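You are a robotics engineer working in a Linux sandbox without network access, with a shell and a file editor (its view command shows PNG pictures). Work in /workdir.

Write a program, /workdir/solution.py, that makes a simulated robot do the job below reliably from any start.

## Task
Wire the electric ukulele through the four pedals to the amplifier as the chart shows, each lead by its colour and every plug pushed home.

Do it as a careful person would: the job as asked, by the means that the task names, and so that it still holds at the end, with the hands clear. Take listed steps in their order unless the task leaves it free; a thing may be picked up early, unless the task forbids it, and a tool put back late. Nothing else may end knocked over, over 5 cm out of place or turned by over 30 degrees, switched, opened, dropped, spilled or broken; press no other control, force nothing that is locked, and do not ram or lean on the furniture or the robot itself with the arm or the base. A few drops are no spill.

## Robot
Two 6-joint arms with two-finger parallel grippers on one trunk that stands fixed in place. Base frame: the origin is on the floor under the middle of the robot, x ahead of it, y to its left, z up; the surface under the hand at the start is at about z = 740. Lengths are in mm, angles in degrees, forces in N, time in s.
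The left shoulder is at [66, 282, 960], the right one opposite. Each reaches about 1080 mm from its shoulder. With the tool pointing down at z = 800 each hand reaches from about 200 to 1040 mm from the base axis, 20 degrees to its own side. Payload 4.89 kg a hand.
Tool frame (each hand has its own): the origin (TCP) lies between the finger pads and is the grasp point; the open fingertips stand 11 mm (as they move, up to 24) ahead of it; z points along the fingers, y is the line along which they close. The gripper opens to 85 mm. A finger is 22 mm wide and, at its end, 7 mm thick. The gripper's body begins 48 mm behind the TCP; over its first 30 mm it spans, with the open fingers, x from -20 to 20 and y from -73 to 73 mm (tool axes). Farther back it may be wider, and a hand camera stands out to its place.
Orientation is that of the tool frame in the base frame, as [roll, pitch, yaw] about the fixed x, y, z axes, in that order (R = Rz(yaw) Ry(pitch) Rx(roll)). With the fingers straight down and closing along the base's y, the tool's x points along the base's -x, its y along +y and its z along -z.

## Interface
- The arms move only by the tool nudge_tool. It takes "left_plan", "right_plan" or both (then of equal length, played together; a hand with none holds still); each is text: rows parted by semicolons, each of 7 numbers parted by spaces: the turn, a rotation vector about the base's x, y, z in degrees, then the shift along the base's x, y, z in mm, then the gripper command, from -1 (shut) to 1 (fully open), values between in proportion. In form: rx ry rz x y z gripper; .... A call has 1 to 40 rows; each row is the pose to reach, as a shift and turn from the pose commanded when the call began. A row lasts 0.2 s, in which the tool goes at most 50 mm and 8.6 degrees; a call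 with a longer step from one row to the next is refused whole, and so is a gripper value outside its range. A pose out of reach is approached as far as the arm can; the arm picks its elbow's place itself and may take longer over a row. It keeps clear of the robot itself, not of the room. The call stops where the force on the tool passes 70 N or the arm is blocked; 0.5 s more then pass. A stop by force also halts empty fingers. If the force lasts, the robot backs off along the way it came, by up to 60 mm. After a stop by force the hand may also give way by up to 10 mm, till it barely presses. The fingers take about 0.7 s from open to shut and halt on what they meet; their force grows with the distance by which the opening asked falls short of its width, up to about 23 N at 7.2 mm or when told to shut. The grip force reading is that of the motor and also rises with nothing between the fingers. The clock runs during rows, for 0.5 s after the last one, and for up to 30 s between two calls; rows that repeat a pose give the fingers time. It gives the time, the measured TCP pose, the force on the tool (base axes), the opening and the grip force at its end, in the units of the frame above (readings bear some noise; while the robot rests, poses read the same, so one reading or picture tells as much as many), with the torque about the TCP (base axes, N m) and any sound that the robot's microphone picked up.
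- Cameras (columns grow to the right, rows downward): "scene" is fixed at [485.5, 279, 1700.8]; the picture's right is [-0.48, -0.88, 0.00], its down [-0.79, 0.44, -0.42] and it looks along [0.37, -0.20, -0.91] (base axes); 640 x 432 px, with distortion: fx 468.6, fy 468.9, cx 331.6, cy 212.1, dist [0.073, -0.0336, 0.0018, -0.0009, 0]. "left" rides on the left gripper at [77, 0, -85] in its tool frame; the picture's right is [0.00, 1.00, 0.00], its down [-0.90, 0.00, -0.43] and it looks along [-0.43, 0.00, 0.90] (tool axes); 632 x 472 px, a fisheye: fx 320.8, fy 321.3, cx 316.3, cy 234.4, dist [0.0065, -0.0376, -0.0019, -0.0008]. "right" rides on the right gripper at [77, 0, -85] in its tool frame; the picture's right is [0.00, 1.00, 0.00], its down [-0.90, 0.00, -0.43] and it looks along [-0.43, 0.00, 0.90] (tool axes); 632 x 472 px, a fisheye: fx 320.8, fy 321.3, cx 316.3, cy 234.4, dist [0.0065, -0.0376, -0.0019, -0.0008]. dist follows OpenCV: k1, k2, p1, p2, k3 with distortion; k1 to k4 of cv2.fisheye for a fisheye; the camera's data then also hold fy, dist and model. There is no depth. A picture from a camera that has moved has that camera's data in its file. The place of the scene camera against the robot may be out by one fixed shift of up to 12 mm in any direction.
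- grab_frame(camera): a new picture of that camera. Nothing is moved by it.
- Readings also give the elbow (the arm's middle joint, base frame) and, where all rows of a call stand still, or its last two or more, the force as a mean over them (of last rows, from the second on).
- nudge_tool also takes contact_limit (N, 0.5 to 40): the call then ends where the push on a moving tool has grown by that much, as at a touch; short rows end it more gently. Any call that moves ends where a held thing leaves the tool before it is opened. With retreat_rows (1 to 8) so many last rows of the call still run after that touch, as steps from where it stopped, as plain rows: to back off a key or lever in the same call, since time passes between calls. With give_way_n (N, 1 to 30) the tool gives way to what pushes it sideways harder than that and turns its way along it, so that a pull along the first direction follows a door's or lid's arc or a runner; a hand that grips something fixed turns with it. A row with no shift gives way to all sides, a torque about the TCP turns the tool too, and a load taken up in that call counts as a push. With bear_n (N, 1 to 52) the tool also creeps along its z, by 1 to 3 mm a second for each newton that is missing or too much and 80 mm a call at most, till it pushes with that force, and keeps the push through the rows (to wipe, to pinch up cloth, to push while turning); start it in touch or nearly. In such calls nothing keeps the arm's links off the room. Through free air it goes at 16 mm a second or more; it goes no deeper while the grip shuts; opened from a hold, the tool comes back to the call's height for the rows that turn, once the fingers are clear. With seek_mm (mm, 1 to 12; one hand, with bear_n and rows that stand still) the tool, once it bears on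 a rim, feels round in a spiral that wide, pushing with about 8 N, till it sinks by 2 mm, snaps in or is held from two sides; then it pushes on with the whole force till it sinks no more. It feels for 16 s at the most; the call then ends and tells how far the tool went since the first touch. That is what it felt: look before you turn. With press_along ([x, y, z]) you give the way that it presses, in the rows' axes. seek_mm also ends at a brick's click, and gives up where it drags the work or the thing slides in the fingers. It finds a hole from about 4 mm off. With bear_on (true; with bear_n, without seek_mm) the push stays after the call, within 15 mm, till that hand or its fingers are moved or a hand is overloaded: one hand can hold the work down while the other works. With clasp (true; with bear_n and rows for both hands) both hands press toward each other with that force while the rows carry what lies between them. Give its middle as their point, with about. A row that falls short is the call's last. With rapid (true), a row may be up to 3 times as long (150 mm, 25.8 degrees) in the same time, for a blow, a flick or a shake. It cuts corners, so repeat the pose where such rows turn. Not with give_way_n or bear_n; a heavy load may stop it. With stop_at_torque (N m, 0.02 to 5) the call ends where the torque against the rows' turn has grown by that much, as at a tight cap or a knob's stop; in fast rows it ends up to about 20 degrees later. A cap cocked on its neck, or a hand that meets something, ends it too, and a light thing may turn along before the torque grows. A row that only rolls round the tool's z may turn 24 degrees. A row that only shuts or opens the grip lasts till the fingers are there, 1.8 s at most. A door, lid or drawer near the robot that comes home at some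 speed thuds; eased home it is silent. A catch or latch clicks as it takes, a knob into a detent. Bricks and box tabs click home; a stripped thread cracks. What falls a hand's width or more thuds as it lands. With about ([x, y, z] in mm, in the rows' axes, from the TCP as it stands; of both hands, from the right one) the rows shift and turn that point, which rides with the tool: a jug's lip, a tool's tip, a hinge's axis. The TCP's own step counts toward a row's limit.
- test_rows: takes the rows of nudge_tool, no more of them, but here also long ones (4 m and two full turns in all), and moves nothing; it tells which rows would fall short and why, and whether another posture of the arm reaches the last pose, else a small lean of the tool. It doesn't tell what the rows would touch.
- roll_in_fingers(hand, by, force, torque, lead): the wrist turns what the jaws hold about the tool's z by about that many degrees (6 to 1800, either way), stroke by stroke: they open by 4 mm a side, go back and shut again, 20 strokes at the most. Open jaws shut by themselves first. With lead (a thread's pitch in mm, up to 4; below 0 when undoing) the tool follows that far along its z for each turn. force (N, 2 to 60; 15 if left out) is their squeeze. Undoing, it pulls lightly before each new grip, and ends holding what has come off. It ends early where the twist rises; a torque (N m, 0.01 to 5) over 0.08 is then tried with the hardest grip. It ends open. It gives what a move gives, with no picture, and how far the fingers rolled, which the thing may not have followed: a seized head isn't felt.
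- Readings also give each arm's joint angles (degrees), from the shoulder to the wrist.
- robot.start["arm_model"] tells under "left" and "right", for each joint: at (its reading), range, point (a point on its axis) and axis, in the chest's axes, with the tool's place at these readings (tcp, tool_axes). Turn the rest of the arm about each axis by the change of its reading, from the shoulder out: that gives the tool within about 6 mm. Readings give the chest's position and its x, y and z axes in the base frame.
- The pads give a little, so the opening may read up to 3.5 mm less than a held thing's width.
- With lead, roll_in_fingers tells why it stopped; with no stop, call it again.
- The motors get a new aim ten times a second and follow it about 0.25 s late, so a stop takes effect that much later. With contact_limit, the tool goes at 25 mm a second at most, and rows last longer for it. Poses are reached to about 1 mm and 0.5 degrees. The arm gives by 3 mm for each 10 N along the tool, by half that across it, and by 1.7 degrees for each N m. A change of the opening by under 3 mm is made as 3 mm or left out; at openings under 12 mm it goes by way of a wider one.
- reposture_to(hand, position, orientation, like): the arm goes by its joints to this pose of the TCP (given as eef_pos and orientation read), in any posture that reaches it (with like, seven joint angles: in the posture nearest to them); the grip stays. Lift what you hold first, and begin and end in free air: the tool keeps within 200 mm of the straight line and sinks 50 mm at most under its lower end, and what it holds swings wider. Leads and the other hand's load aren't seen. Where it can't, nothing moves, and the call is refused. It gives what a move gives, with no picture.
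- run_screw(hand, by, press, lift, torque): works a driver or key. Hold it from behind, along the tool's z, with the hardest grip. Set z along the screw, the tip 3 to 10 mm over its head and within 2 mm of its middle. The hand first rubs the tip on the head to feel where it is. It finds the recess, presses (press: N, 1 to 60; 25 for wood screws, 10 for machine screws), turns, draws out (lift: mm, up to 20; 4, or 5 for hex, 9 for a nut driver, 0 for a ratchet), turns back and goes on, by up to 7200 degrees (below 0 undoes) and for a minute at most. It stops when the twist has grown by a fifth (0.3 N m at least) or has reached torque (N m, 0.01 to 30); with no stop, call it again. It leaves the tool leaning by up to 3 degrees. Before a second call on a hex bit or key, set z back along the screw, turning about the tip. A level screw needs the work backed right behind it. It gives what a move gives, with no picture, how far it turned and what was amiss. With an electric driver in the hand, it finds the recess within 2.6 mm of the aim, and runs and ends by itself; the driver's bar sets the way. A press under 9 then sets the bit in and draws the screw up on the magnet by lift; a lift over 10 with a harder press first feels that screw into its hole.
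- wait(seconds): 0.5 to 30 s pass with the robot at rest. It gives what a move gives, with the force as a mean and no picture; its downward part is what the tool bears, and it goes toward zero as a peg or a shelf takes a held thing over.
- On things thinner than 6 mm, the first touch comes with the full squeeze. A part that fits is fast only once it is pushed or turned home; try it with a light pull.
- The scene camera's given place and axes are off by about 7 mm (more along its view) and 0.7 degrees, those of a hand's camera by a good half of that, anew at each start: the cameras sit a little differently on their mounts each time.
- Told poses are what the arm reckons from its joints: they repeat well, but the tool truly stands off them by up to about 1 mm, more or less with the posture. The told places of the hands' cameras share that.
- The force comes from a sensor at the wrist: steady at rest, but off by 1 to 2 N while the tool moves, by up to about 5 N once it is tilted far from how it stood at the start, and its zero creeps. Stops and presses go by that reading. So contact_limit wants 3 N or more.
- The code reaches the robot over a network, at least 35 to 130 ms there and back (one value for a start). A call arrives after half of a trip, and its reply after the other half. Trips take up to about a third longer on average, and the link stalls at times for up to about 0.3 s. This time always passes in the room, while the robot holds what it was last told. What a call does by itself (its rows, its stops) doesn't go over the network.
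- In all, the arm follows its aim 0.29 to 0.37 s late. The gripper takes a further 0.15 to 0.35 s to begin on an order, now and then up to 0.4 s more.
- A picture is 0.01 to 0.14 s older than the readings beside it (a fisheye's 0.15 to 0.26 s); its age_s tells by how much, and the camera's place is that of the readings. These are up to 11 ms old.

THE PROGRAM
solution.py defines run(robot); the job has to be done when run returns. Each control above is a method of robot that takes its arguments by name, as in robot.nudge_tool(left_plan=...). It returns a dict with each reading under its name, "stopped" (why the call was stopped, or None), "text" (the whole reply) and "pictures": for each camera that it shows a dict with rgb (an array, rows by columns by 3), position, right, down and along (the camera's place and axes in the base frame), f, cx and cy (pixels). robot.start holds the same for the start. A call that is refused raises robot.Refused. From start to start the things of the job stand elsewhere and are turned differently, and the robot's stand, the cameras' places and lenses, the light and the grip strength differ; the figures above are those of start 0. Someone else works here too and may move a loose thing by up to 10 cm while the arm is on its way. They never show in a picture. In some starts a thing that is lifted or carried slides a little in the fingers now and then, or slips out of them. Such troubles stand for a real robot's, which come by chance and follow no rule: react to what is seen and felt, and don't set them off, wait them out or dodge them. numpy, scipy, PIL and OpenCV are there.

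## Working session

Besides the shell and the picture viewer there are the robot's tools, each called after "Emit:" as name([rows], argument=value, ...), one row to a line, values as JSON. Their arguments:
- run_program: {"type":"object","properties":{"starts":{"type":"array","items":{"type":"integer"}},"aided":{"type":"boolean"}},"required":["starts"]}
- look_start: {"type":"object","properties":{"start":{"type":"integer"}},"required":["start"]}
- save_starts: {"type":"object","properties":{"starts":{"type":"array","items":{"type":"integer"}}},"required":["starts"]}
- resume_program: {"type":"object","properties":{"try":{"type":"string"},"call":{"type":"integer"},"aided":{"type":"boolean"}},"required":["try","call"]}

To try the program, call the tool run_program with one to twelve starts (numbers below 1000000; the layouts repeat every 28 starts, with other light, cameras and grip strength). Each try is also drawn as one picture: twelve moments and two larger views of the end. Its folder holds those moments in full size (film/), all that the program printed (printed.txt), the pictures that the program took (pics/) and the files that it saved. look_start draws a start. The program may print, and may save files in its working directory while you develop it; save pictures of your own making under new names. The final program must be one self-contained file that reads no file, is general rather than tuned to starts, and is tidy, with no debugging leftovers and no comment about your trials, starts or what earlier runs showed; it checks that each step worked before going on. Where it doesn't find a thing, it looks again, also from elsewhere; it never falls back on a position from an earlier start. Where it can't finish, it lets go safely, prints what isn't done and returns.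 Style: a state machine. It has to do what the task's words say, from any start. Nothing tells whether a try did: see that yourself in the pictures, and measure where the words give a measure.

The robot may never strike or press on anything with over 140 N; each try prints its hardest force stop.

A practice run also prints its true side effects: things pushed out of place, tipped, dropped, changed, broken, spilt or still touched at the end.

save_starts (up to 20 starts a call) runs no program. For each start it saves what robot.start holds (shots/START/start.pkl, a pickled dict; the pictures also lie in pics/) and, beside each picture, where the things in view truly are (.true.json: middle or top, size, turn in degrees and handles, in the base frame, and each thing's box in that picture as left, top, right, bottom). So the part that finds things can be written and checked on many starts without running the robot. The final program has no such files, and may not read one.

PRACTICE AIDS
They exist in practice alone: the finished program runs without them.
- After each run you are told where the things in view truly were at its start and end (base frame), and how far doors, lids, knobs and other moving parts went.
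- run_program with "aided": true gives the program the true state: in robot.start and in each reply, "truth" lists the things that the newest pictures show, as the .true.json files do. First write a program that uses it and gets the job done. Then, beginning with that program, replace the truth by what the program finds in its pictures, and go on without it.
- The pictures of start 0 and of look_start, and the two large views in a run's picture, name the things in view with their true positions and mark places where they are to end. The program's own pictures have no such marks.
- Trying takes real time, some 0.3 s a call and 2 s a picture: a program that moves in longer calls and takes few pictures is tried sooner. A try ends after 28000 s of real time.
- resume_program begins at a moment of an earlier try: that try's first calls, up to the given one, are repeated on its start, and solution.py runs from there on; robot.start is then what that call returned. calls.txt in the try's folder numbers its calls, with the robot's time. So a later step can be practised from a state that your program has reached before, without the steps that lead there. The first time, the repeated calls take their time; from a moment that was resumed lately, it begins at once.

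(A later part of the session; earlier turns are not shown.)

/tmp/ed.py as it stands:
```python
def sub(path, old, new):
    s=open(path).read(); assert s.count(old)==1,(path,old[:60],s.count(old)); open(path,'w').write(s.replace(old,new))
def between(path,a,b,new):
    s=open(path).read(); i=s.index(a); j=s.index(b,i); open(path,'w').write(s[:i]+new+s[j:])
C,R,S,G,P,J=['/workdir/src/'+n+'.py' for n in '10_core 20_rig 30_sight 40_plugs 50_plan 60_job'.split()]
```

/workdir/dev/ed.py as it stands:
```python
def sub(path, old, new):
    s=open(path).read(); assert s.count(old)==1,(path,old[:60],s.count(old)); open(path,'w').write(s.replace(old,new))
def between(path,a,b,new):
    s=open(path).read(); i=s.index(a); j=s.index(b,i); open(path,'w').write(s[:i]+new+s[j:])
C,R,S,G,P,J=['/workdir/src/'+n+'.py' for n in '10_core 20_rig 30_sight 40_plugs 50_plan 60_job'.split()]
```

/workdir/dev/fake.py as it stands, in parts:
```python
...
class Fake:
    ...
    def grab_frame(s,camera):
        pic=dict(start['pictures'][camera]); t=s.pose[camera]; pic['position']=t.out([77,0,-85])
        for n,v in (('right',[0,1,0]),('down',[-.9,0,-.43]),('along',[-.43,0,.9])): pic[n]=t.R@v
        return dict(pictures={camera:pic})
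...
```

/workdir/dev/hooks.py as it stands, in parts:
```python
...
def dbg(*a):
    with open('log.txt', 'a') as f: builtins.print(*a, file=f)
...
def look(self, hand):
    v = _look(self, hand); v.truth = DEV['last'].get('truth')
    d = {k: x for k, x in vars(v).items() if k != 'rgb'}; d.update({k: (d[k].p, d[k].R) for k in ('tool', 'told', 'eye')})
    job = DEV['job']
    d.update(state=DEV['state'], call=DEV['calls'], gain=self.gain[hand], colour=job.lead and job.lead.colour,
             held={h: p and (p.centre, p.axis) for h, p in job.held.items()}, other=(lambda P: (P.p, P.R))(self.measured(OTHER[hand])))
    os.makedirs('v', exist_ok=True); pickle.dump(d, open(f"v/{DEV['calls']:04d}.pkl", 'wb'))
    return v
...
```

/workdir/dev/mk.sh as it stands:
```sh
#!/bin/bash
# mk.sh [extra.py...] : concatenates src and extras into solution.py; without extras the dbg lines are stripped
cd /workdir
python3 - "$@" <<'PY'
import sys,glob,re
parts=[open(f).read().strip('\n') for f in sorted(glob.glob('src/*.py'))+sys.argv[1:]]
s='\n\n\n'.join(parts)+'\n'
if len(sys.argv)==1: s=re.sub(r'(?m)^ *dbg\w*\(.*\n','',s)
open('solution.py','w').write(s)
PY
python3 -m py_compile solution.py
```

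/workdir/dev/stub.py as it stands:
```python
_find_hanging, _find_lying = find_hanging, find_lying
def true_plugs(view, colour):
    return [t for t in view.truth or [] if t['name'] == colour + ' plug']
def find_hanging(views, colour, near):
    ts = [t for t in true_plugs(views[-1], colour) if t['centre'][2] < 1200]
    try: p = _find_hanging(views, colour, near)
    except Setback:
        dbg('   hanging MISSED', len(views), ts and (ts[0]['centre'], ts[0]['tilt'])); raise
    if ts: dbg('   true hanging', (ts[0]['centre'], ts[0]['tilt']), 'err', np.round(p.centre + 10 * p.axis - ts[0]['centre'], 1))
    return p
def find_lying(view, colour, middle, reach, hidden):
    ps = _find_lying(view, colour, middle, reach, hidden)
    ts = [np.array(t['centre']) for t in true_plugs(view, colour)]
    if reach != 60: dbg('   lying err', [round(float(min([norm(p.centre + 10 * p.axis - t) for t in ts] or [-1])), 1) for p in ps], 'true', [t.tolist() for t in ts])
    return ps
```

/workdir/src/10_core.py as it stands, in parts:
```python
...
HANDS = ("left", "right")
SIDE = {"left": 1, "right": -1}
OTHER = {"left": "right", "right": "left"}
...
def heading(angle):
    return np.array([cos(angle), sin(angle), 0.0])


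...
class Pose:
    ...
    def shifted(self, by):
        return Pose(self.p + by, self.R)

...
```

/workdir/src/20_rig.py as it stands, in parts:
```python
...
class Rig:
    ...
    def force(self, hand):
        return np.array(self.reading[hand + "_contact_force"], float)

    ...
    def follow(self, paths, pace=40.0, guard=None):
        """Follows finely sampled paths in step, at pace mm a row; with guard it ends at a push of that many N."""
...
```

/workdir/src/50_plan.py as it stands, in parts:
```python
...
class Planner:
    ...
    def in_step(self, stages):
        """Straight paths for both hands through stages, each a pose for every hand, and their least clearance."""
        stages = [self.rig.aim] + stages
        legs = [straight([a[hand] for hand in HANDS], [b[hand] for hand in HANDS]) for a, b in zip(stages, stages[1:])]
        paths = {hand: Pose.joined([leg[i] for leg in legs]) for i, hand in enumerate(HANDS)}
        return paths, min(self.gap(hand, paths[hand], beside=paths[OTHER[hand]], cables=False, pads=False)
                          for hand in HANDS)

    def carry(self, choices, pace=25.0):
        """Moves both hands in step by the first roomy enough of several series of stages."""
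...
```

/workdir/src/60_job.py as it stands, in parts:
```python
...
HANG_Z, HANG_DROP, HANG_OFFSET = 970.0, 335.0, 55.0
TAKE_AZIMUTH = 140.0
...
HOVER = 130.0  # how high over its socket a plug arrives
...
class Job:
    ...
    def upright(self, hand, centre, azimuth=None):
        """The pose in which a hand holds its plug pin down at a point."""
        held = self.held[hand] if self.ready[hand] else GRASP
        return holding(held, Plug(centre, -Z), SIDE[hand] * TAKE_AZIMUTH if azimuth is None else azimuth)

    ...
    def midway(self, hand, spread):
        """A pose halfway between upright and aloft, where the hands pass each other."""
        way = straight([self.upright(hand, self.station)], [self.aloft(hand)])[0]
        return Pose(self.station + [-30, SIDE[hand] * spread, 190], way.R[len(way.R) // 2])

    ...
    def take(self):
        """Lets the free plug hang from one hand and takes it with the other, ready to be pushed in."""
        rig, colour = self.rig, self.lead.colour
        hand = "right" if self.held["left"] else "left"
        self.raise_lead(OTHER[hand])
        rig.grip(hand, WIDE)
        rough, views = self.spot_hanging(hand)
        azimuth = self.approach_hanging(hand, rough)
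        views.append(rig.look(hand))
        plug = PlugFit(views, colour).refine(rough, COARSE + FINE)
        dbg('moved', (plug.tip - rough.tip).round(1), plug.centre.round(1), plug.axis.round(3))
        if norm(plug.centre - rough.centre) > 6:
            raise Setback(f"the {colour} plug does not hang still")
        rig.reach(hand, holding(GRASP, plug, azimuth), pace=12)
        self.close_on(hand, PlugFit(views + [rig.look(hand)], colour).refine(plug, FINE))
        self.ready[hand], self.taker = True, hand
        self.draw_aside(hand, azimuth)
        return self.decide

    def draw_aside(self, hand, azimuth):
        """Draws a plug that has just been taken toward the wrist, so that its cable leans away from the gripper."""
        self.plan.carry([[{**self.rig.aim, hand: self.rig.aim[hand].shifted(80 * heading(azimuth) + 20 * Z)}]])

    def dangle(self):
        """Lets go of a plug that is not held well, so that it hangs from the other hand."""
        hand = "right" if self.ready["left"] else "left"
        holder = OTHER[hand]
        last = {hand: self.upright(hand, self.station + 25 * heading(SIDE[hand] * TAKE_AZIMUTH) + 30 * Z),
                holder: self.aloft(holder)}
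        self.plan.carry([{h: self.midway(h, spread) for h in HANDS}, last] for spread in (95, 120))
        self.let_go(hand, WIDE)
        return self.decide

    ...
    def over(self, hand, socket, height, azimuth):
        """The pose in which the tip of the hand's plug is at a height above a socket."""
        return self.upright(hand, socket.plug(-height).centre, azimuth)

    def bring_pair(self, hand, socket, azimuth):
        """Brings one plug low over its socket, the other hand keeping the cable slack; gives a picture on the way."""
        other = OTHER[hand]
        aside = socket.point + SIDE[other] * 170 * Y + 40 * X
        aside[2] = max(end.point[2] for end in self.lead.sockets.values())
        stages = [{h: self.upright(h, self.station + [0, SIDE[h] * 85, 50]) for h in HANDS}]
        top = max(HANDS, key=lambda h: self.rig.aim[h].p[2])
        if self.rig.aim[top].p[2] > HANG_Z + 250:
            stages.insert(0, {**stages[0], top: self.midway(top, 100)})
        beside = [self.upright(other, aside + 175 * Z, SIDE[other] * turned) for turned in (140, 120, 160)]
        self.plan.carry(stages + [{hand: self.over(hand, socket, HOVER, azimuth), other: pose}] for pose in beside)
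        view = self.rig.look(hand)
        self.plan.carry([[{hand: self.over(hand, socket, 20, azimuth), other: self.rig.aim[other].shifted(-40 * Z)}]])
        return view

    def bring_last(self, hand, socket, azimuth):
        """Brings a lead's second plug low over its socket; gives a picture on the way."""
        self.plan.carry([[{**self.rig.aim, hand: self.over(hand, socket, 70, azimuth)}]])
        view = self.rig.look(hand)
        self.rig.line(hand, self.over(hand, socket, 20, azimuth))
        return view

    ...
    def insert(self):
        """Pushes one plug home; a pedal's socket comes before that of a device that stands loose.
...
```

View /tmp/a.png

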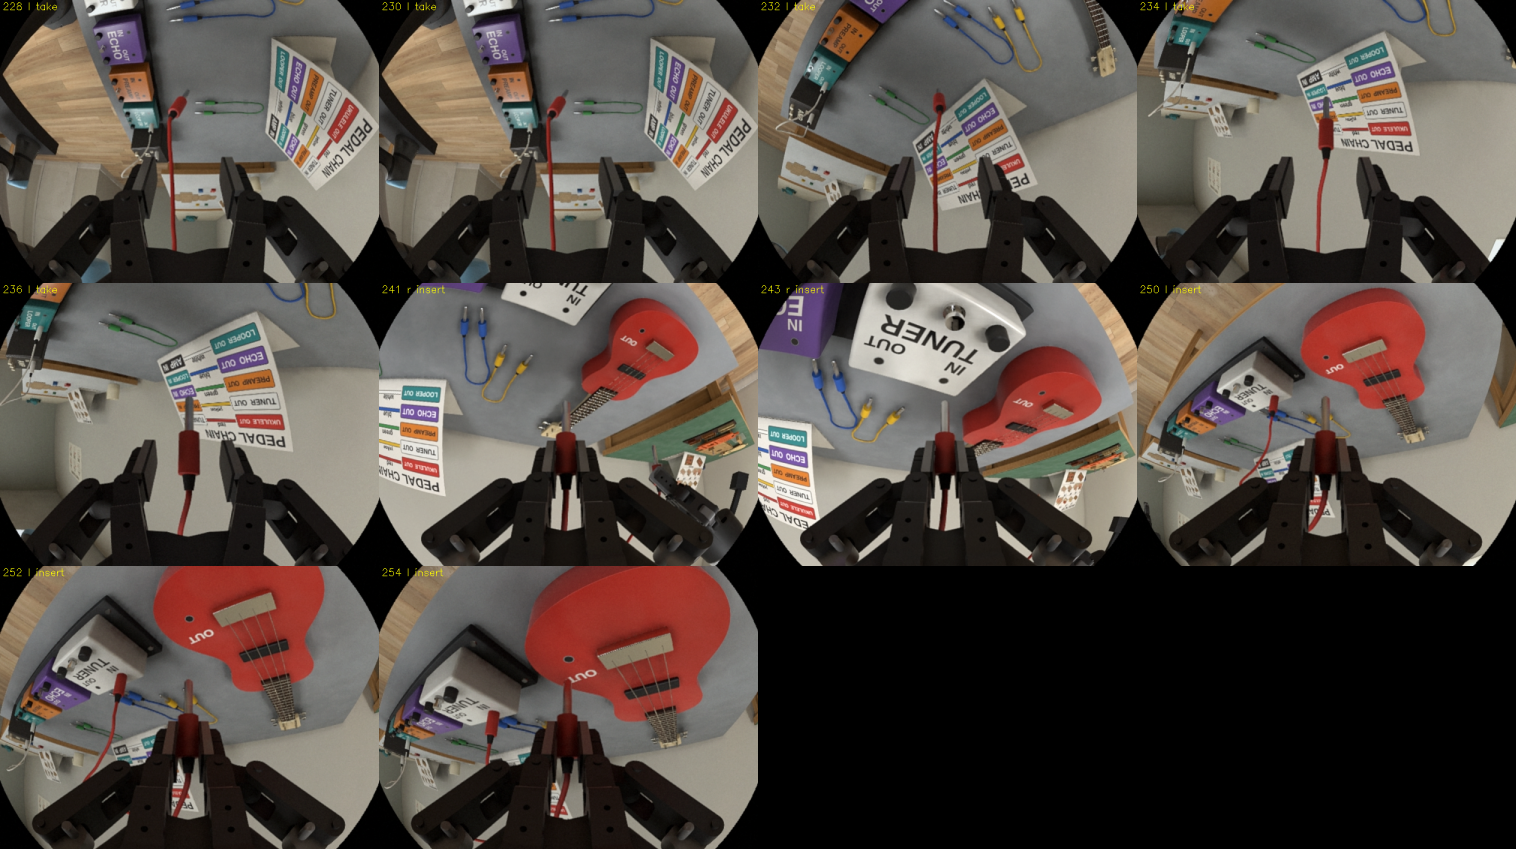

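```bash
cd /workdir && cat > dev/x.py <<'EOF'
RESUME='/workdir/runs/033_start520/s/0218_insert.pkl'
def PATCH(job):
    from PIL import Image
    job.plan.caught=False; job.taker='right'
    rig=job.rig
    def snap(i):
        for c in ('scene','left','right'):
            r=rig.robot.grab_frame(camera=c); Image.fromarray(np.asarray(r['pictures'][c]['rgb'])).save(f'k{i:02d}_{c}.png')
        dbg(i, rig.aim['left'].p.round(), rig.aim['right'].p.round(), rig.force('left'), rig.force('right'), rig.reading['right_moment'], [t for t in r.get('truth',[]) if 'red' in t['name']])
    snap(0)
    stages = [{h: job.upright(h, job.station + [0, SIDE[h] * 85, 50]) for h in HANDS}]
    stages.insert(0, {**stages[0], 'left': job.midway('left', 100)})
    paths,gap=job.plan.in_step(stages)
    n=len(paths['left'].p); cuts=np.linspace(0,n,8).astype(int)
    for i,(a,b) in enumerate(zip(cuts,cuts[1:]),1):
        s=rig.follow({h:p[a:b] for h,p in paths.items()},25,15)
        snap(i)
        if s: break
def AT(job,name): return False
EOF
dev/mk.sh dev/hooks.py dev/stub.py dev/x.py
```

```text
(no output)
```

Emit:
resume_program(try="033_start520", call=218, aided=true)

```text
start 520: the program ran to its end; ended at 609 s after 31 calls; force stops 0; side effects: red patch a is still touched; red patch b is still touched; red patch is still touched; picture: runs/044_start520/film.png
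truly, at the start (base frame, mm): red lead middle [936.0, -161.0, 743.0]; red plug middle [819.0, -169.0, 747.0], turned -74.0 degrees; red plug middle [833.0, -217.0, 747.0], turned -74.0 degrees; yellow lead middle [997.0, 103.0, 743.0]; yellow plug middle [884.0, 136.0, 747.0], turned -97.0 degrees; yellow plug middle [880.0, 87.0, 747.0], turned -92.0 degrees; green lead middle [996.0, -291.0, 743.0]; green plug middle [881.0, -264.0, 747.0], turned -91.0 degrees; green plug middle [880.0, -314.0, 747.0], turned -91.0 degrees; blue lead middle [933.0, 40.0, 743.0]; blue plug middle [816.0, 34.0, 747.0], turned -75.0 degrees; blue plug middle [829.0, -14.0, 747.0], turned -75.0 degrees; white lead middle [943.0, -64.0, 743.0]; white plug middle [825.0, -70.0, 747.0], turned -75.0 degrees; white plug middle [838.0, -118.0, 747.0], turned -75.0 degrees; practice amplifier middle [691.0, -447.0, 795.0], turned -83.0 degrees
truly, at the end (base frame, mm): red lead middle [814.0, -48.0, 1103.0]; red plug middle [826.0, 78.0, 1019.0], turned -107.0 degrees; red plug middle [826.0, -82.0, 1005.0], turned -138.0 degrees; yellow lead middle [997.0, 103.0, 743.0]; yellow plug middle [884.0, 136.0, 747.0], turned -97.0 degrees; yellow plug middle [880.0, 87.0, 747.0], turned -92.0 degrees; green lead middle [996.0, -291.0, 743.0]; green plug middle [881.0, -264.0, 747.0], turned -91.0 degrees; green plug middle [880.0, -314.0, 747.0], turned -91.0 degrees; blue lead middle [930.0, 42.0, 743.0]; blue plug middle [815.0, 36.0, 747.0], turned -76.0 degrees; blue plug middle [820.0, 4.0, 747.0], turned -84.0 degrees; white lead middle [695.0, -338.0, 921.0]; white plug middle [713.0, -313.0, 796.0], turned -56.0 degrees; white plug middle [720.0, -409.0, 844.0], turned 168.0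 degrees; electric ukulele middle [902.0, 309.0, 763.0], turned -177.0 degrees
[249] END time 608.2 real 54
```

```bash
cd /workdir && cut -c1-200 runs/044_start520/log.txt; cat > dev/t.py <<'EOF'
from PIL import Image
import glob
fs=sorted(glob.glob('/workdir/runs/044_start520/k*_scene.png'))
W=Image.new('RGB',(4*480,2*480))
for i,f in enumerate(fs):
    im=Image.open(f).crop((200,0,520,320)).resize((480,480),Image.LANCZOS); W.paste(im,(480*(i%4),480*(i//4)))
W.save('/tmp/a.png')
EOF
dev/py t.py
```

```text
0 [ 857.   -2. 1333.] [817.  -8. 989.] [9.2 0.5 3.8] [ 0.3  0.3 -0.3] [-0.05, 0.02, 0.02] [{'name': 'red lead', 'centre': [818.0, -10.0, 1163.0], 'corners': [[799.0, -19.0, 1167.0], [852.0, -6.0, 1322
1 [ 841.   26. 1287.] [ 818.  -29. 1001.] [9.5 0.  4.2] [ 0.3  0.9 -0.7] [-0.09, 0.03, -0.02] [{'name': 'red lead', 'centre': [797.0, -29.0, 1156.0], 'corners': [[768.0, -58.0, 1152.0], [835.0, 19.0, 
2 [ 823.   56. 1235.] [ 820.  -55. 1016.] [ 9.3 -0.1  3.8] [ 0.3  0.2 -1.2] [0.0, 0.0, 0.03] [{'name': 'red lead', 'centre': [794.0, -45.0, 1153.0], 'corners': [[819.0, -69.0, 1090.0], [817.0, 46.0, 1
3 [ 805.   86. 1183.] [ 821.  -79. 1029.] [ 8.8 -0.9  3.7] [-0.7  1.  -1. ] [-0.08, -0.09, -0.05] [{'name': 'red lead', 'centre': [795.0, -50.0, 1144.0], 'corners': [[789.0, -118.0, 1150.0], [817.0, -
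4 [ 801.   98. 1144.] [ 821.  -88. 1035.] [ 7.6 -4.4  3.3] [-0.7  3.7 -1. ] [-0.43, -0.12, -0.11] [{'name': 'red lead', 'centre': [799.0, -52.0, 1135.0], 'corners': [[795.0, -131.0, 1152.0], [801.0, -
5 [ 807.   95. 1108.] [ 822.  -89. 1035.] [ 5.8 -7.3  3.8] [-0.4  6.  -2.1] [-0.71, -0.1, -0.16] [{'name': 'red lead', 'centre': [804.0, -54.0, 1125.0], 'corners': [[802.0, -131.0, 1139.0], [807.0, 82
6 [ 813.   91. 1073.] [ 822.  -89. 1033.] [  3.5 -10.9   6.2] [ 1.2  9.5 -5.2] [-1.09, 0.0, -0.2] [{'name': 'red lead', 'centre': [809.0, -55.0, 1114.0], 'corners': [[802.0, -130.0, 1140.0], [820.0, 7
   [246]  stopped in row 5 (left hand): the force on the tool changed by as much as was asked; the commanded pose now lies on the row's line, as far along as the tool got
7 [ 820.   84. 1042.] [ 821.  -84. 1029.] [ 2.8 -6.   3.9] [ 0.2  6.8 -3.9] [-0.74, -0.07, -0.19] [{'name': 'red lead', 'centre': [815.0, -48.0, 1103.0], 'corners': [[805.0, -117.0, 1140.0], [831.0, 7
[249] t=608 real=54 insert red
!! [249] END time 608.2 real 54
```

View /tmp/a.png

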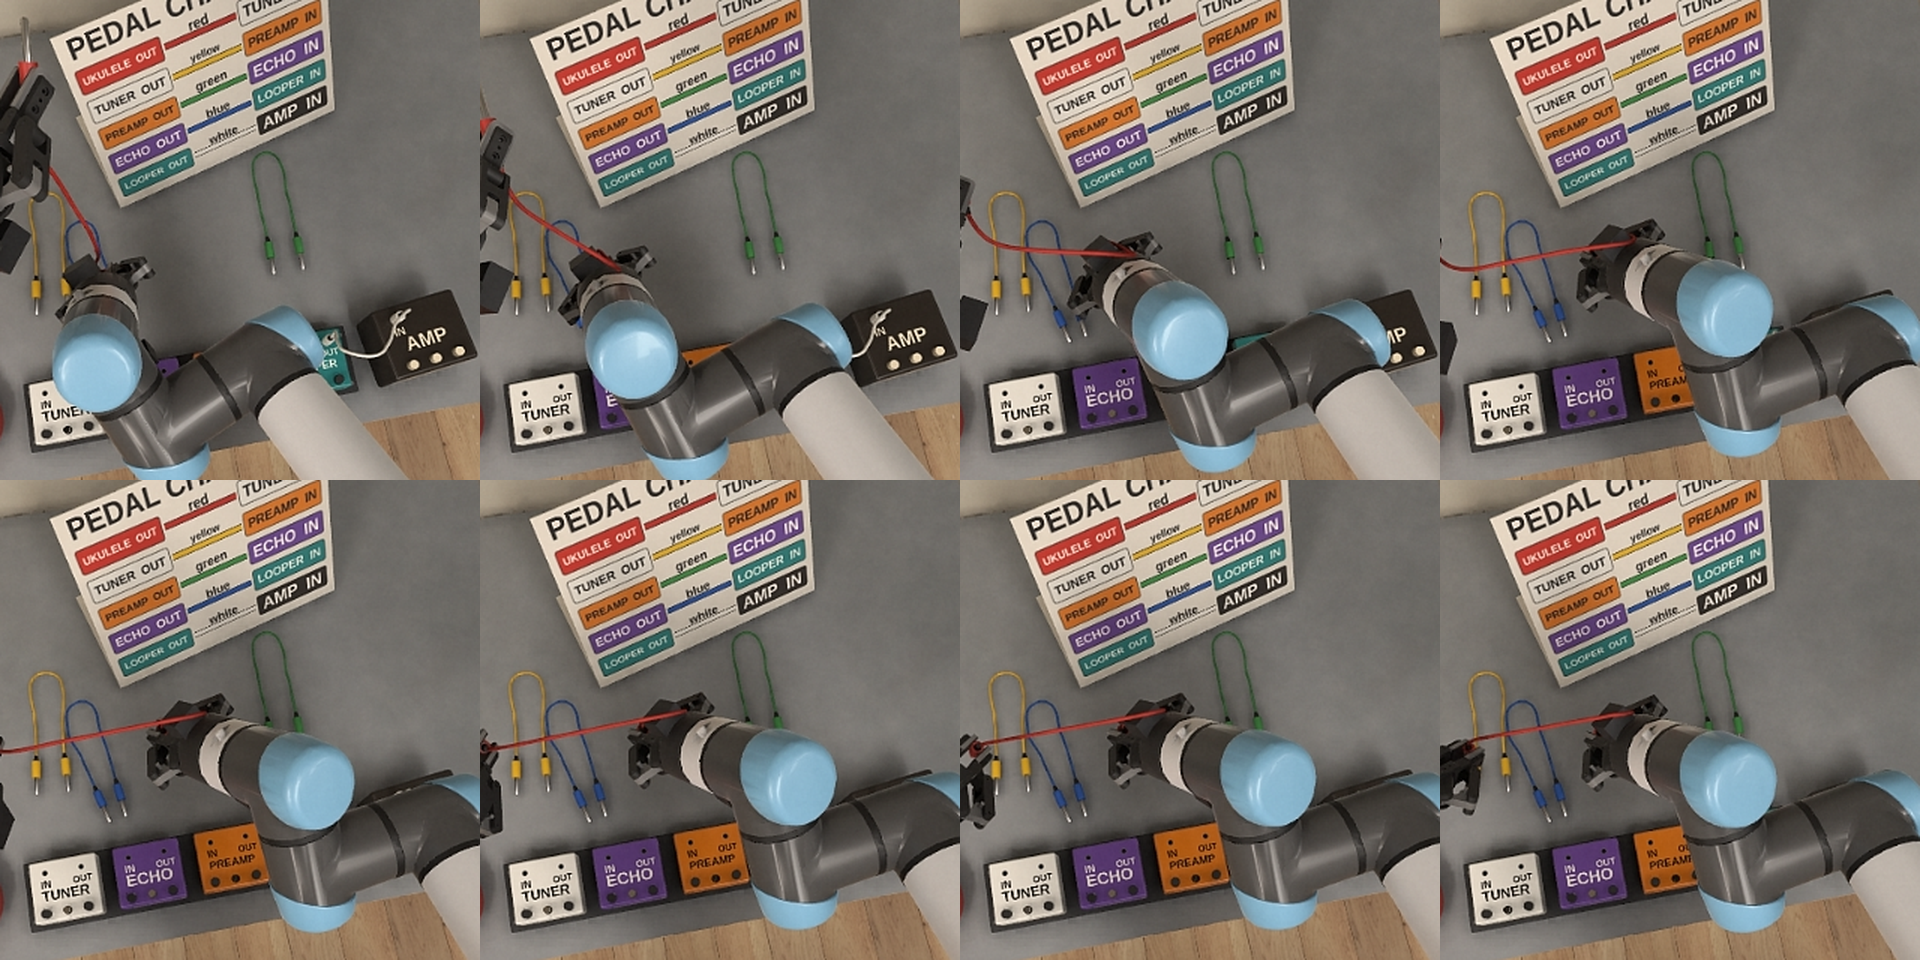

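```bash
cd /workdir && cat > dev/e.py <<'EOF'
from ed import *
sub(J,"        self.draw_aside(hand, azimuth)\n","        self.draw_aside(hand)\n")
between(J,"    def draw_aside","    def dangle",'''    def draw_aside(self, hand):
        """Takes a hanging plug out of the plumb line, so that its cable leans away from the gripper's back."""
        aside = self.upright(hand, self.station + 90 * heading(SIDE[hand] * TAKE_AZIMUTH) + 30 * Z)
        self.plan.carry([[{**self.rig.aim, hand: aside}]])

''')
EOF
dev/py e.py
cat > dev/x.py <<'EOF'
RESUME='/workdir/runs/033_start520/s/0218_insert.pkl'
def PATCH(job):
    from PIL import Image
    job.plan.caught=False; job.taker='right'
    rig=job.rig
    def snap(i):
        for c in ('scene',):
            r=rig.robot.grab_frame(camera=c); Image.fromarray(np.asarray(r['pictures'][c]['rgb'])).save(f'k{i:02d}_{c}.png')
        dbg(i, rig.aim['left'].p.round(), rig.aim['right'].p.round(), rig.force('left'), rig.force('right'), rig.reading['right_moment'])
    job.draw_aside('right')
    snap(0)
    stages = [{h: job.upright(h, job.station + [0, SIDE[h] * 85, 50]) for h in HANDS}]
    stages.insert(0, {**stages[0], 'left': job.midway('left', 100)})
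    paths,gap=job.plan.in_step(stages)
    n=len(paths['left'].p); cuts=np.linspace(0,n,8).astype(int)
    for i,(a,b) in enumerate(zip(cuts,cuts[1:]),1):
        s=rig.follow({h:p[a:b] for h,p in paths.items()},25,15)
        snap(i)
        if s: break
def AT(job,name): return False
EOF
dev/mk.sh dev/hooks.py dev/stub.py dev/x.py
```

```text
(no output)
```

Emit:
resume_program(try="033_start520", call=218, aided=true)

```text
start 520: the program ran to its end; ended at 609 s after 16 calls; force stops 0; side effects: red patch a is still touched; red patch b is still touched; picture: runs/045_start520/film.png
truly, at the start (base frame, mm): red lead middle [936.0, -161.0, 743.0]; red plug middle [819.0, -169.0, 747.0], turned -74.0 degrees; red plug middle [833.0, -217.0, 747.0], turned -74.0 degrees; yellow lead middle [997.0, 103.0, 743.0]; yellow plug middle [884.0, 136.0, 747.0], turned -97.0 degrees; yellow plug middle [880.0, 87.0, 747.0], turned -92.0 degrees; green lead middle [996.0, -291.0, 743.0]; green plug middle [881.0, -264.0, 747.0], turned -91.0 degrees; green plug middle [880.0, -314.0, 747.0], turned -91.0 degrees; blue lead middle [933.0, 40.0, 743.0]; blue plug middle [816.0, 34.0, 747.0], turned -75.0 degrees; blue plug middle [829.0, -14.0, 747.0], turned -75.0 degrees; white lead middle [943.0, -64.0, 743.0]; white plug middle [825.0, -70.0, 747.0], turned -75.0 degrees; white plug middle [838.0, -118.0, 747.0], turned -75.0 degrees; practice amplifier middle [691.0, -447.0, 795.0], turned -83.0 degrees
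truly, at the end (base frame, mm): red lead middle [853.0, -6.0, 1113.0]; red plug middle [828.0, 84.0, 1012.0], turned -104.0 degrees; red plug middle [827.0, -86.0, 1011.0], turned -138.0 degrees; yellow lead middle [997.0, 103.0, 743.0]; yellow plug middle [884.0, 136.0, 747.0], turned -97.0 degrees; yellow plug middle [880.0, 87.0, 747.0], turned -92.0 degrees; green lead middle [996.0, -291.0, 743.0]; green plug middle [881.0, -264.0, 747.0], turned -91.0 degrees; green plug middle [880.0, -314.0, 747.0], turned -91.0 degrees; blue lead middle [930.0, 42.0, 743.0]; blue plug middle [815.0, 36.0, 747.0], turned -76.0 degrees; blue plug middle [820.0, 4.0, 747.0], turned -84.0 degrees; electric ukulele middle [902.0, 309.0, 763.0], turned -177.0 degrees; wiring chart middle [1163.0, -203.0, 873.0], turned -74.0 degrees
[234] END time 608.9 real 36
```

```bash
cd /workdir && cut -c1-200 runs/045_start520/log.txt; sed -i 's/044_/045_/' dev/t.py; dev/py t.py
```

```text
0 [ 857.   -2. 1333.] [ 753.  -63. 1015.] [9.1 0.2 4.2] [-0.2  0.2 -0.8] [0.03, -0.03, 0.01]
1 [ 841.   26. 1287.] [ 771.  -69. 1020.] [9.6 0.3 4. ] [ 0.1 -0.2 -0.7] [0.05, -0.01, 0.07]
2 [ 824.   56. 1235.] [ 792.  -78. 1027.] [ 8.7 -0.6  4. ] [-0.8  0.4 -1. ] [0.0, -0.11, -0.02]
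3 [ 805.   87. 1183.] [ 812.  -86. 1033.] [ 8.7 -0.3  3.9] [-0.8 -0.2 -1.1] [0.08, -0.13, 0.0]
4 [ 800.   99. 1144.] [ 822.  -90. 1035.] [ 7.2 -0.6  3.2] [-1.1  0.3 -0.8] [0.01, -0.14, -0.05]
5 [ 807.   95. 1107.] [ 822.  -89. 1036.] [ 6.1 -0.9  2.3] [-0.7 -0.3 -1.1] [0.08, -0.12, 0.03]
6 [ 814.   94. 1071.] [ 821.  -90. 1036.] [ 4.6 -0.9  2.4] [-0.8 -0.9 -1. ] [0.15, -0.12, 0.06]
7 [ 821.   90. 1035.] [ 822.  -90. 1036.] [ 3.8 -0.9  1.9] [-0.1 -0.2 -0.6] [0.06, 0.0, 0.05]
[234] t=609 real=36 insert red
!! [234] END time 608.9 real 36
```

View /tmp/a.png

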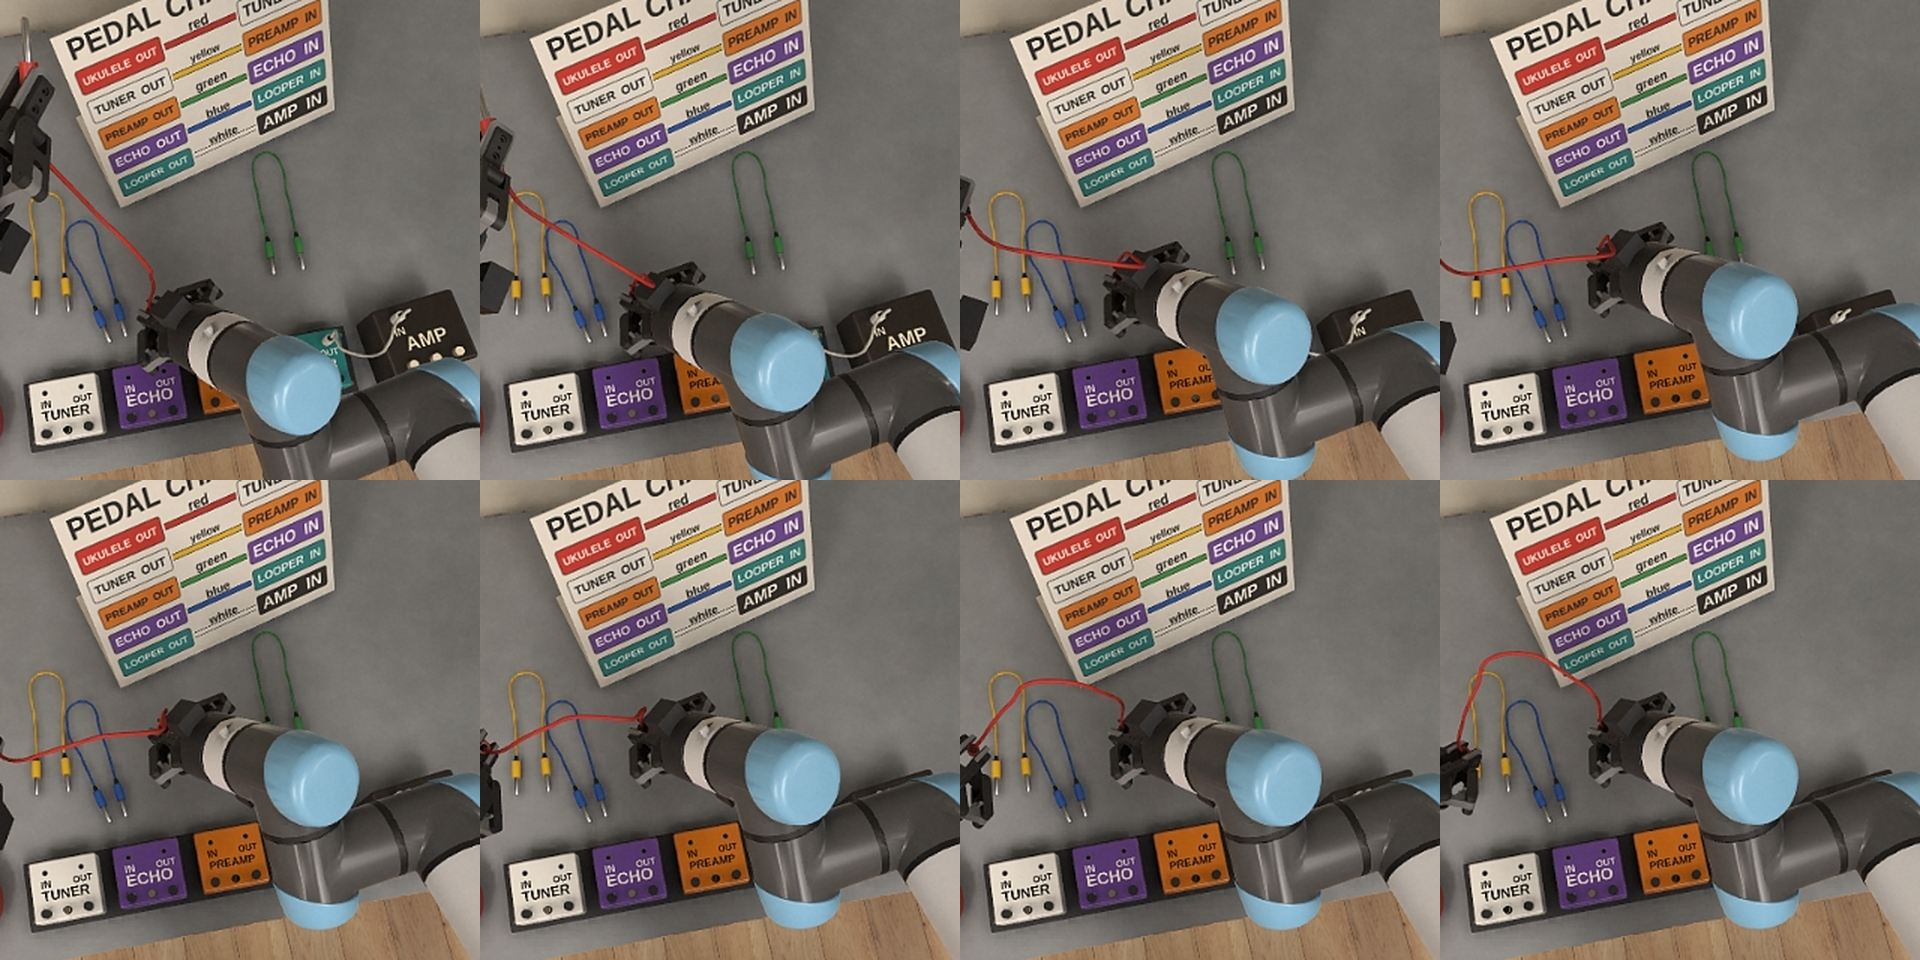

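```bash
cd /workdir && sed -i "s/stages.insert(0, {\*\*stages\[0\], 'left'/stages.insert(0, {**rig.aim, 'left'/; s/    n=len(paths/    dbg('gap',gap); n=len(paths/" dev/x.py && dev/mk.sh dev/hooks.py dev/stub.py dev/x.py
```

```text
(no output)
```

Emit:
resume_program(try="033_start520", call=218, aided=true)

```text
start 520: the program ran to its end; ended at 609 s after 16 calls; force stops 0; side effects: red patch a is still touched; red patch b is still touched; picture: runs/046_start520/film.png
truly, at the start (base frame, mm): red lead middle [936.0, -161.0, 743.0]; red plug middle [819.0, -169.0, 747.0], turned -74.0 degrees; red plug middle [833.0, -217.0, 747.0], turned -74.0 degrees; yellow lead middle [997.0, 103.0, 743.0]; yellow plug middle [884.0, 136.0, 747.0], turned -97.0 degrees; yellow plug middle [880.0, 87.0, 747.0], turned -92.0 degrees; green lead middle [996.0, -291.0, 743.0]; green plug middle [881.0, -264.0, 747.0], turned -91.0 degrees; green plug middle [880.0, -314.0, 747.0], turned -91.0 degrees; blue lead middle [933.0, 40.0, 743.0]; blue plug middle [816.0, 34.0, 747.0], turned -75.0 degrees; blue plug middle [829.0, -14.0, 747.0], turned -75.0 degrees; white lead middle [943.0, -64.0, 743.0]; white plug middle [825.0, -70.0, 747.0], turned -75.0 degrees; white plug middle [838.0, -118.0, 747.0], turned -75.0 degrees; practice amplifier middle [691.0, -447.0, 795.0], turned -83.0 degrees
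truly, at the end (base frame, mm): red lead middle [853.0, -7.0, 1113.0]; red plug middle [828.0, 86.0, 1012.0], turned -104.0 degrees; red plug middle [827.0, -86.0, 1011.0], turned -138.0 degrees; yellow lead middle [997.0, 103.0, 743.0]; yellow plug middle [884.0, 136.0, 747.0], turned -97.0 degrees; yellow plug middle [880.0, 87.0, 747.0], turned -92.0 degrees; green lead middle [996.0, -291.0, 743.0]; green plug middle [881.0, -264.0, 747.0], turned -91.0 degrees; green plug middle [880.0, -314.0, 747.0], turned -91.0 degrees; blue lead middle [930.0, 42.0, 743.0]; blue plug middle [815.0, 36.0, 747.0], turned -76.0 degrees; blue plug middle [820.0, 4.0, 747.0], turned -84.0 degrees; electric ukulele middle [902.0, 309.0, 763.0], turned -177.0 degrees; wiring chart middle [1163.0, -203.0, 873.0], turned -74.0 degrees
[234] END time 608.8 real 35
```

```bash
cd /workdir && cut -c1-200 runs/046_start520/log.txt; sed -i 's/045_/046_/' dev/t.py; dev/py t.py
```

```text
0 [ 857.   -2. 1333.] [ 752.  -63. 1016.] [9.2 0.1 3.7] [ 0.2  0.1 -0.8] [0.03, -0.02, 0.02]
gap 108.32128359311378
1 [ 842.   26. 1287.] [ 752.  -63. 1015.] [9.7 0.1 4.1] [ 0.2  0.  -0.6] [0.06, 0.01, 0.05]
2 [ 823.   56. 1235.] [ 752.  -63. 1015.] [ 9.  -0.4  3.9] [ 0.2  0.  -0.7] [0.05, 0.01, 0.05]
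3 [ 805.   87. 1183.] [ 752.  -63. 1015.] [ 8.5 -0.7  3.7] [ 0.2 -0.1 -0.8] [0.08, -0.02, 0.04]
4 [ 801.   99. 1144.] [ 761.  -66. 1018.] [ 7.2 -0.8  3.1] [-1.1 -0.3 -0.8] [0.08, -0.14, 0.01]
5 [ 807.   96. 1108.] [ 782.  -74. 1023.] [ 6.  -1.1  2.7] [-0.6  0.3 -1. ] [0.01, -0.1, -0.03]
6 [ 814.   92. 1071.] [ 801.  -82. 1030.] [ 4.9 -0.7  2.2] [-0.5 -0.6 -0.6] [0.09, -0.08, 0.05]
7 [ 821.   91. 1035.] [ 822.  -90. 1035.] [ 3.7 -0.7  1.8] [-0.8  0.7 -1.3] [-0.01, -0.14, -0.05]
[234] t=609 real=35 insert red
!! [234] END time 608.8 real 35
```

View /tmp/a.png

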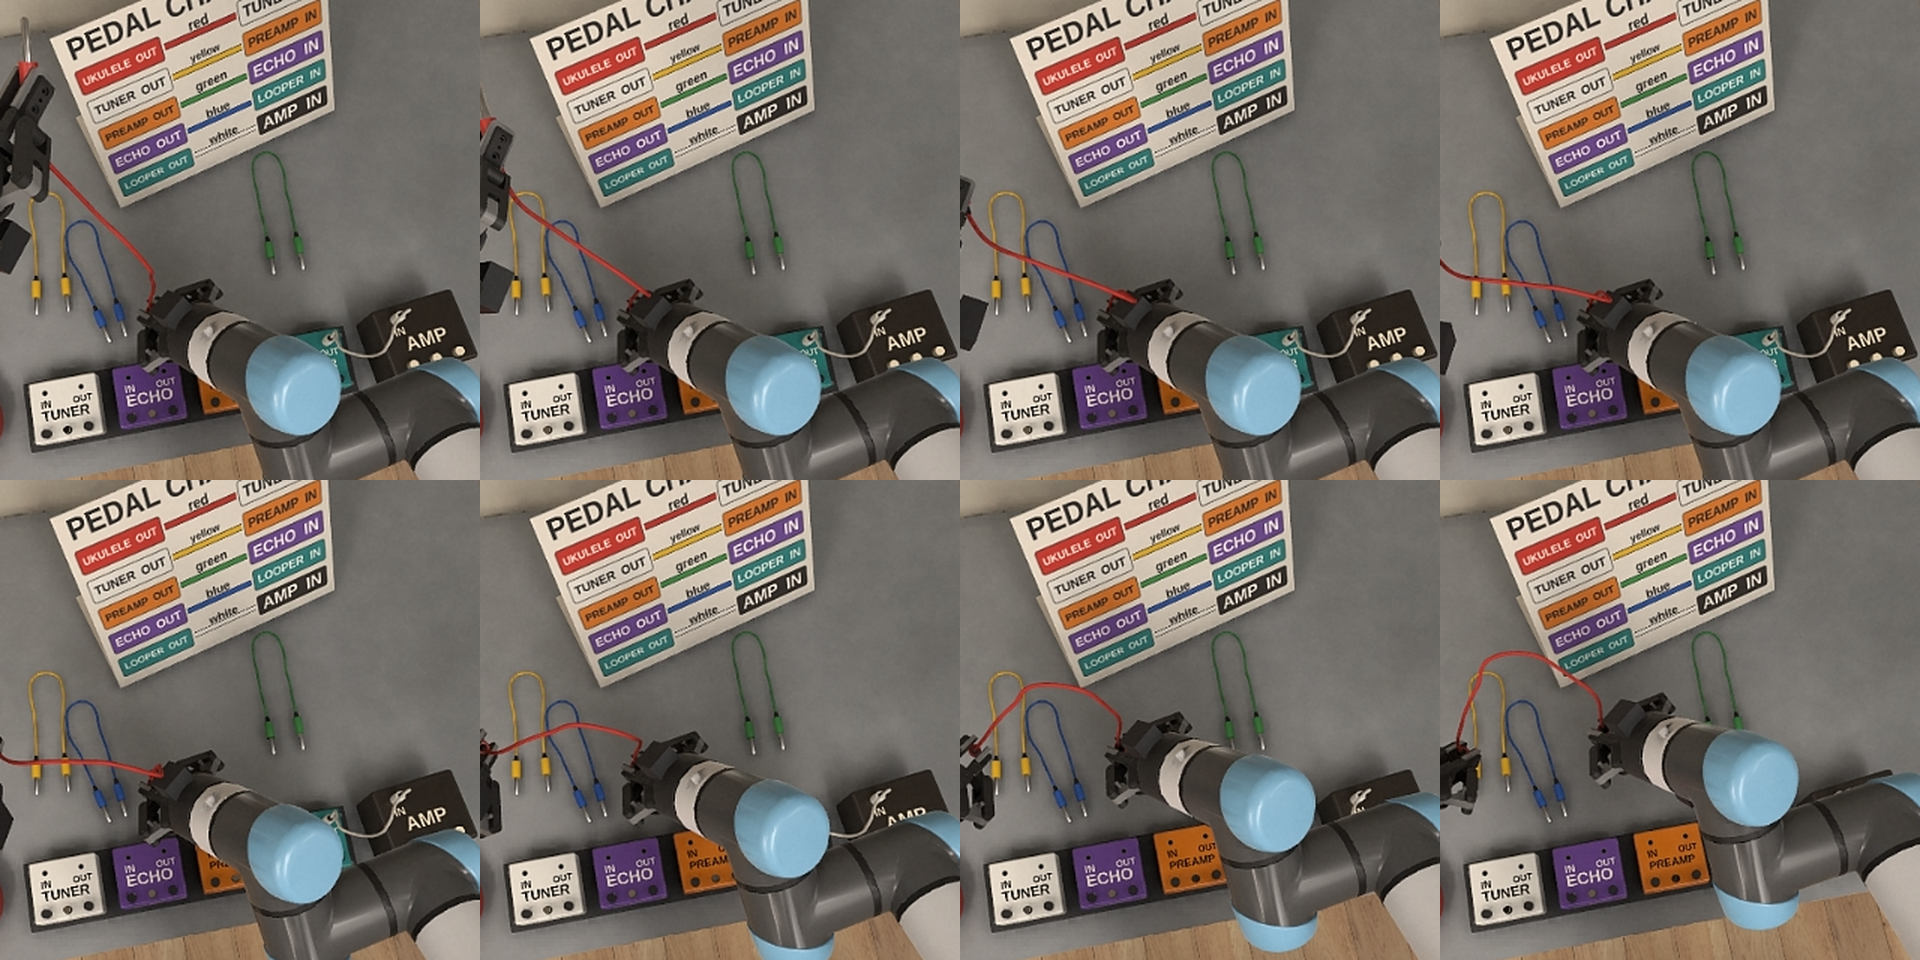

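```bash
cd /workdir && cat > dev/e.py <<'EOF'
from ed import *
sub(J,"        self.draw_aside(hand)\n","")
between(J,"    def draw_aside","    def dangle","")
between(J,"    def bring_pair","    def bring_last",'''    def levelling(self):
        """Stages that end with both plugs upright side by side.

        Where a hand is aloft, the lower one first draws back, lest the slack cable slip behind its gripper.
        """
        level = {hand: self.upright(hand, self.station + [0, SIDE[hand] * 85, 50]) for hand in HANDS}
        low, top = sorted(HANDS, key=lambda hand: self.rig.aim[hand].p[2])
        if self.rig.aim[top].p[2] < HANG_Z + 250:
            return [level]
        drawn = self.upright(low, self.station + 90 * heading(SIDE[low] * TAKE_AZIMUTH) + 30 * Z)
        return [{low: drawn, top: self.rig.aim[top]}, {low: drawn, top: self.midway(top, 100)}, level]

    def bring_pair(self, hand, socket, azimuth):
        """Brings one plug low over its socket, the other hand keeping the cable slack; gives a picture on the way."""
        other, stages = OTHER[hand], self.levelling()
        aside = socket.point + SIDE[other] * 170 * Y + 40 * X
        aside[2] = max(end.point[2] for end in self.lead.sockets.values())
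        beside = [self.upright(other, aside + 175 * Z, SIDE[other] * turned) for turned in (140, 120, 160)]
        self.plan.carry(stages + [{hand: self.over(hand, socket, HOVER, azimuth), other: pose}] for pose in beside)
        view = self.rig.look(hand)
        self.plan.carry([[{hand: self.over(hand, socket, 20, azimuth), other: self.rig.aim[other].shifted(-40 * Z)}]])
        return view

''')
EOF
dev/py e.py
cat > dev/x.py <<'EOF'
RESUME='/workdir/runs/039_start1/s/0102_insert.pkl'
def PATCH(job): job.taker='left'
def AT(job,name):
    if job.lead.colour!='red': return False
EOF
dev/mk.sh dev/hooks.py dev/stub.py dev/x.py
```

```text
(no output)
```

Emit:
resume_program(try="039_start1", call=102, aided=true)

```text
start 1: the program ran to its end; ended at 322 s after 22 calls; force stops 0; side effects: none; picture: runs/047_start1/film.png
truly, at the start (base frame, mm): red lead middle [972.0, 21.0, 743.0]; red plug middle [854.0, 29.0, 747.0], turned -82.0 degrees; red plug middle [862.0, -20.0, 747.0], turned -82.0 degrees; yellow lead middle [982.0, 336.0, 743.0]; yellow plug middle [865.0, 327.0, 747.0], turned -73.0 degrees; yellow plug middle [879.0, 279.0, 747.0], turned -73.0 degrees; green lead middle [919.0, -108.0, 743.0]; green plug middle [806.0, -75.0, 747.0], turned -94.0 degrees; green plug middle [803.0, -125.0, 747.0], turned -94.0 degrees; blue lead middle [933.0, 235.0, 743.0]; blue plug middle [816.0, 229.0, 747.0], turned -75.0 degrees; blue plug middle [829.0, 181.0, 747.0], turned -75.0 degrees; white lead middle [930.0, 125.0, 743.0]; white plug middle [812.0, 135.0, 747.0], turned -83.0 degrees; white plug middle [819.0, 86.0, 747.0], turned -83.0 degrees; electric ukulele middle [924.0, 469.0, 763.0], turned 175.0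 degrees
truly, at the end (base frame, mm): red lead middle [738.0, 404.0, 893.0]; red plug middle [704.0, 437.0, 782.0], turned 13.0 degrees; red plug middle [713.0, 333.0, 796.0], turned -108.0 degrees; yellow lead middle [982.0, 336.0, 743.0]; yellow plug middle [865.0, 327.0, 747.0], turned -73.0 degrees; yellow plug middle [879.0, 279.0, 747.0], turned -73.0 degrees; green lead middle [919.0, -108.0, 743.0]; green plug middle [806.0, -75.0, 747.0], turned -94.0 degrees; green plug middle [803.0, -125.0, 747.0], turned -94.0 degrees; blue lead middle [933.0, 235.0, 743.0]; blue plug middle [816.0, 229.0, 747.0], turned -75.0 degrees; blue plug middle [829.0, 181.0, 747.0], turned -75.0 degrees; white lead middle [930.0, 125.0, 743.0]; white plug middle [812.0, 135.0, 747.0], turned -83.0 degrees; white plug middle [819.0, 86.0, 747.0], turned -83.0 degrees; practice amplifier middle [735.0, -241.0, 795.0], turned -65.0 degrees
[124] END time 322.1 real 96
```

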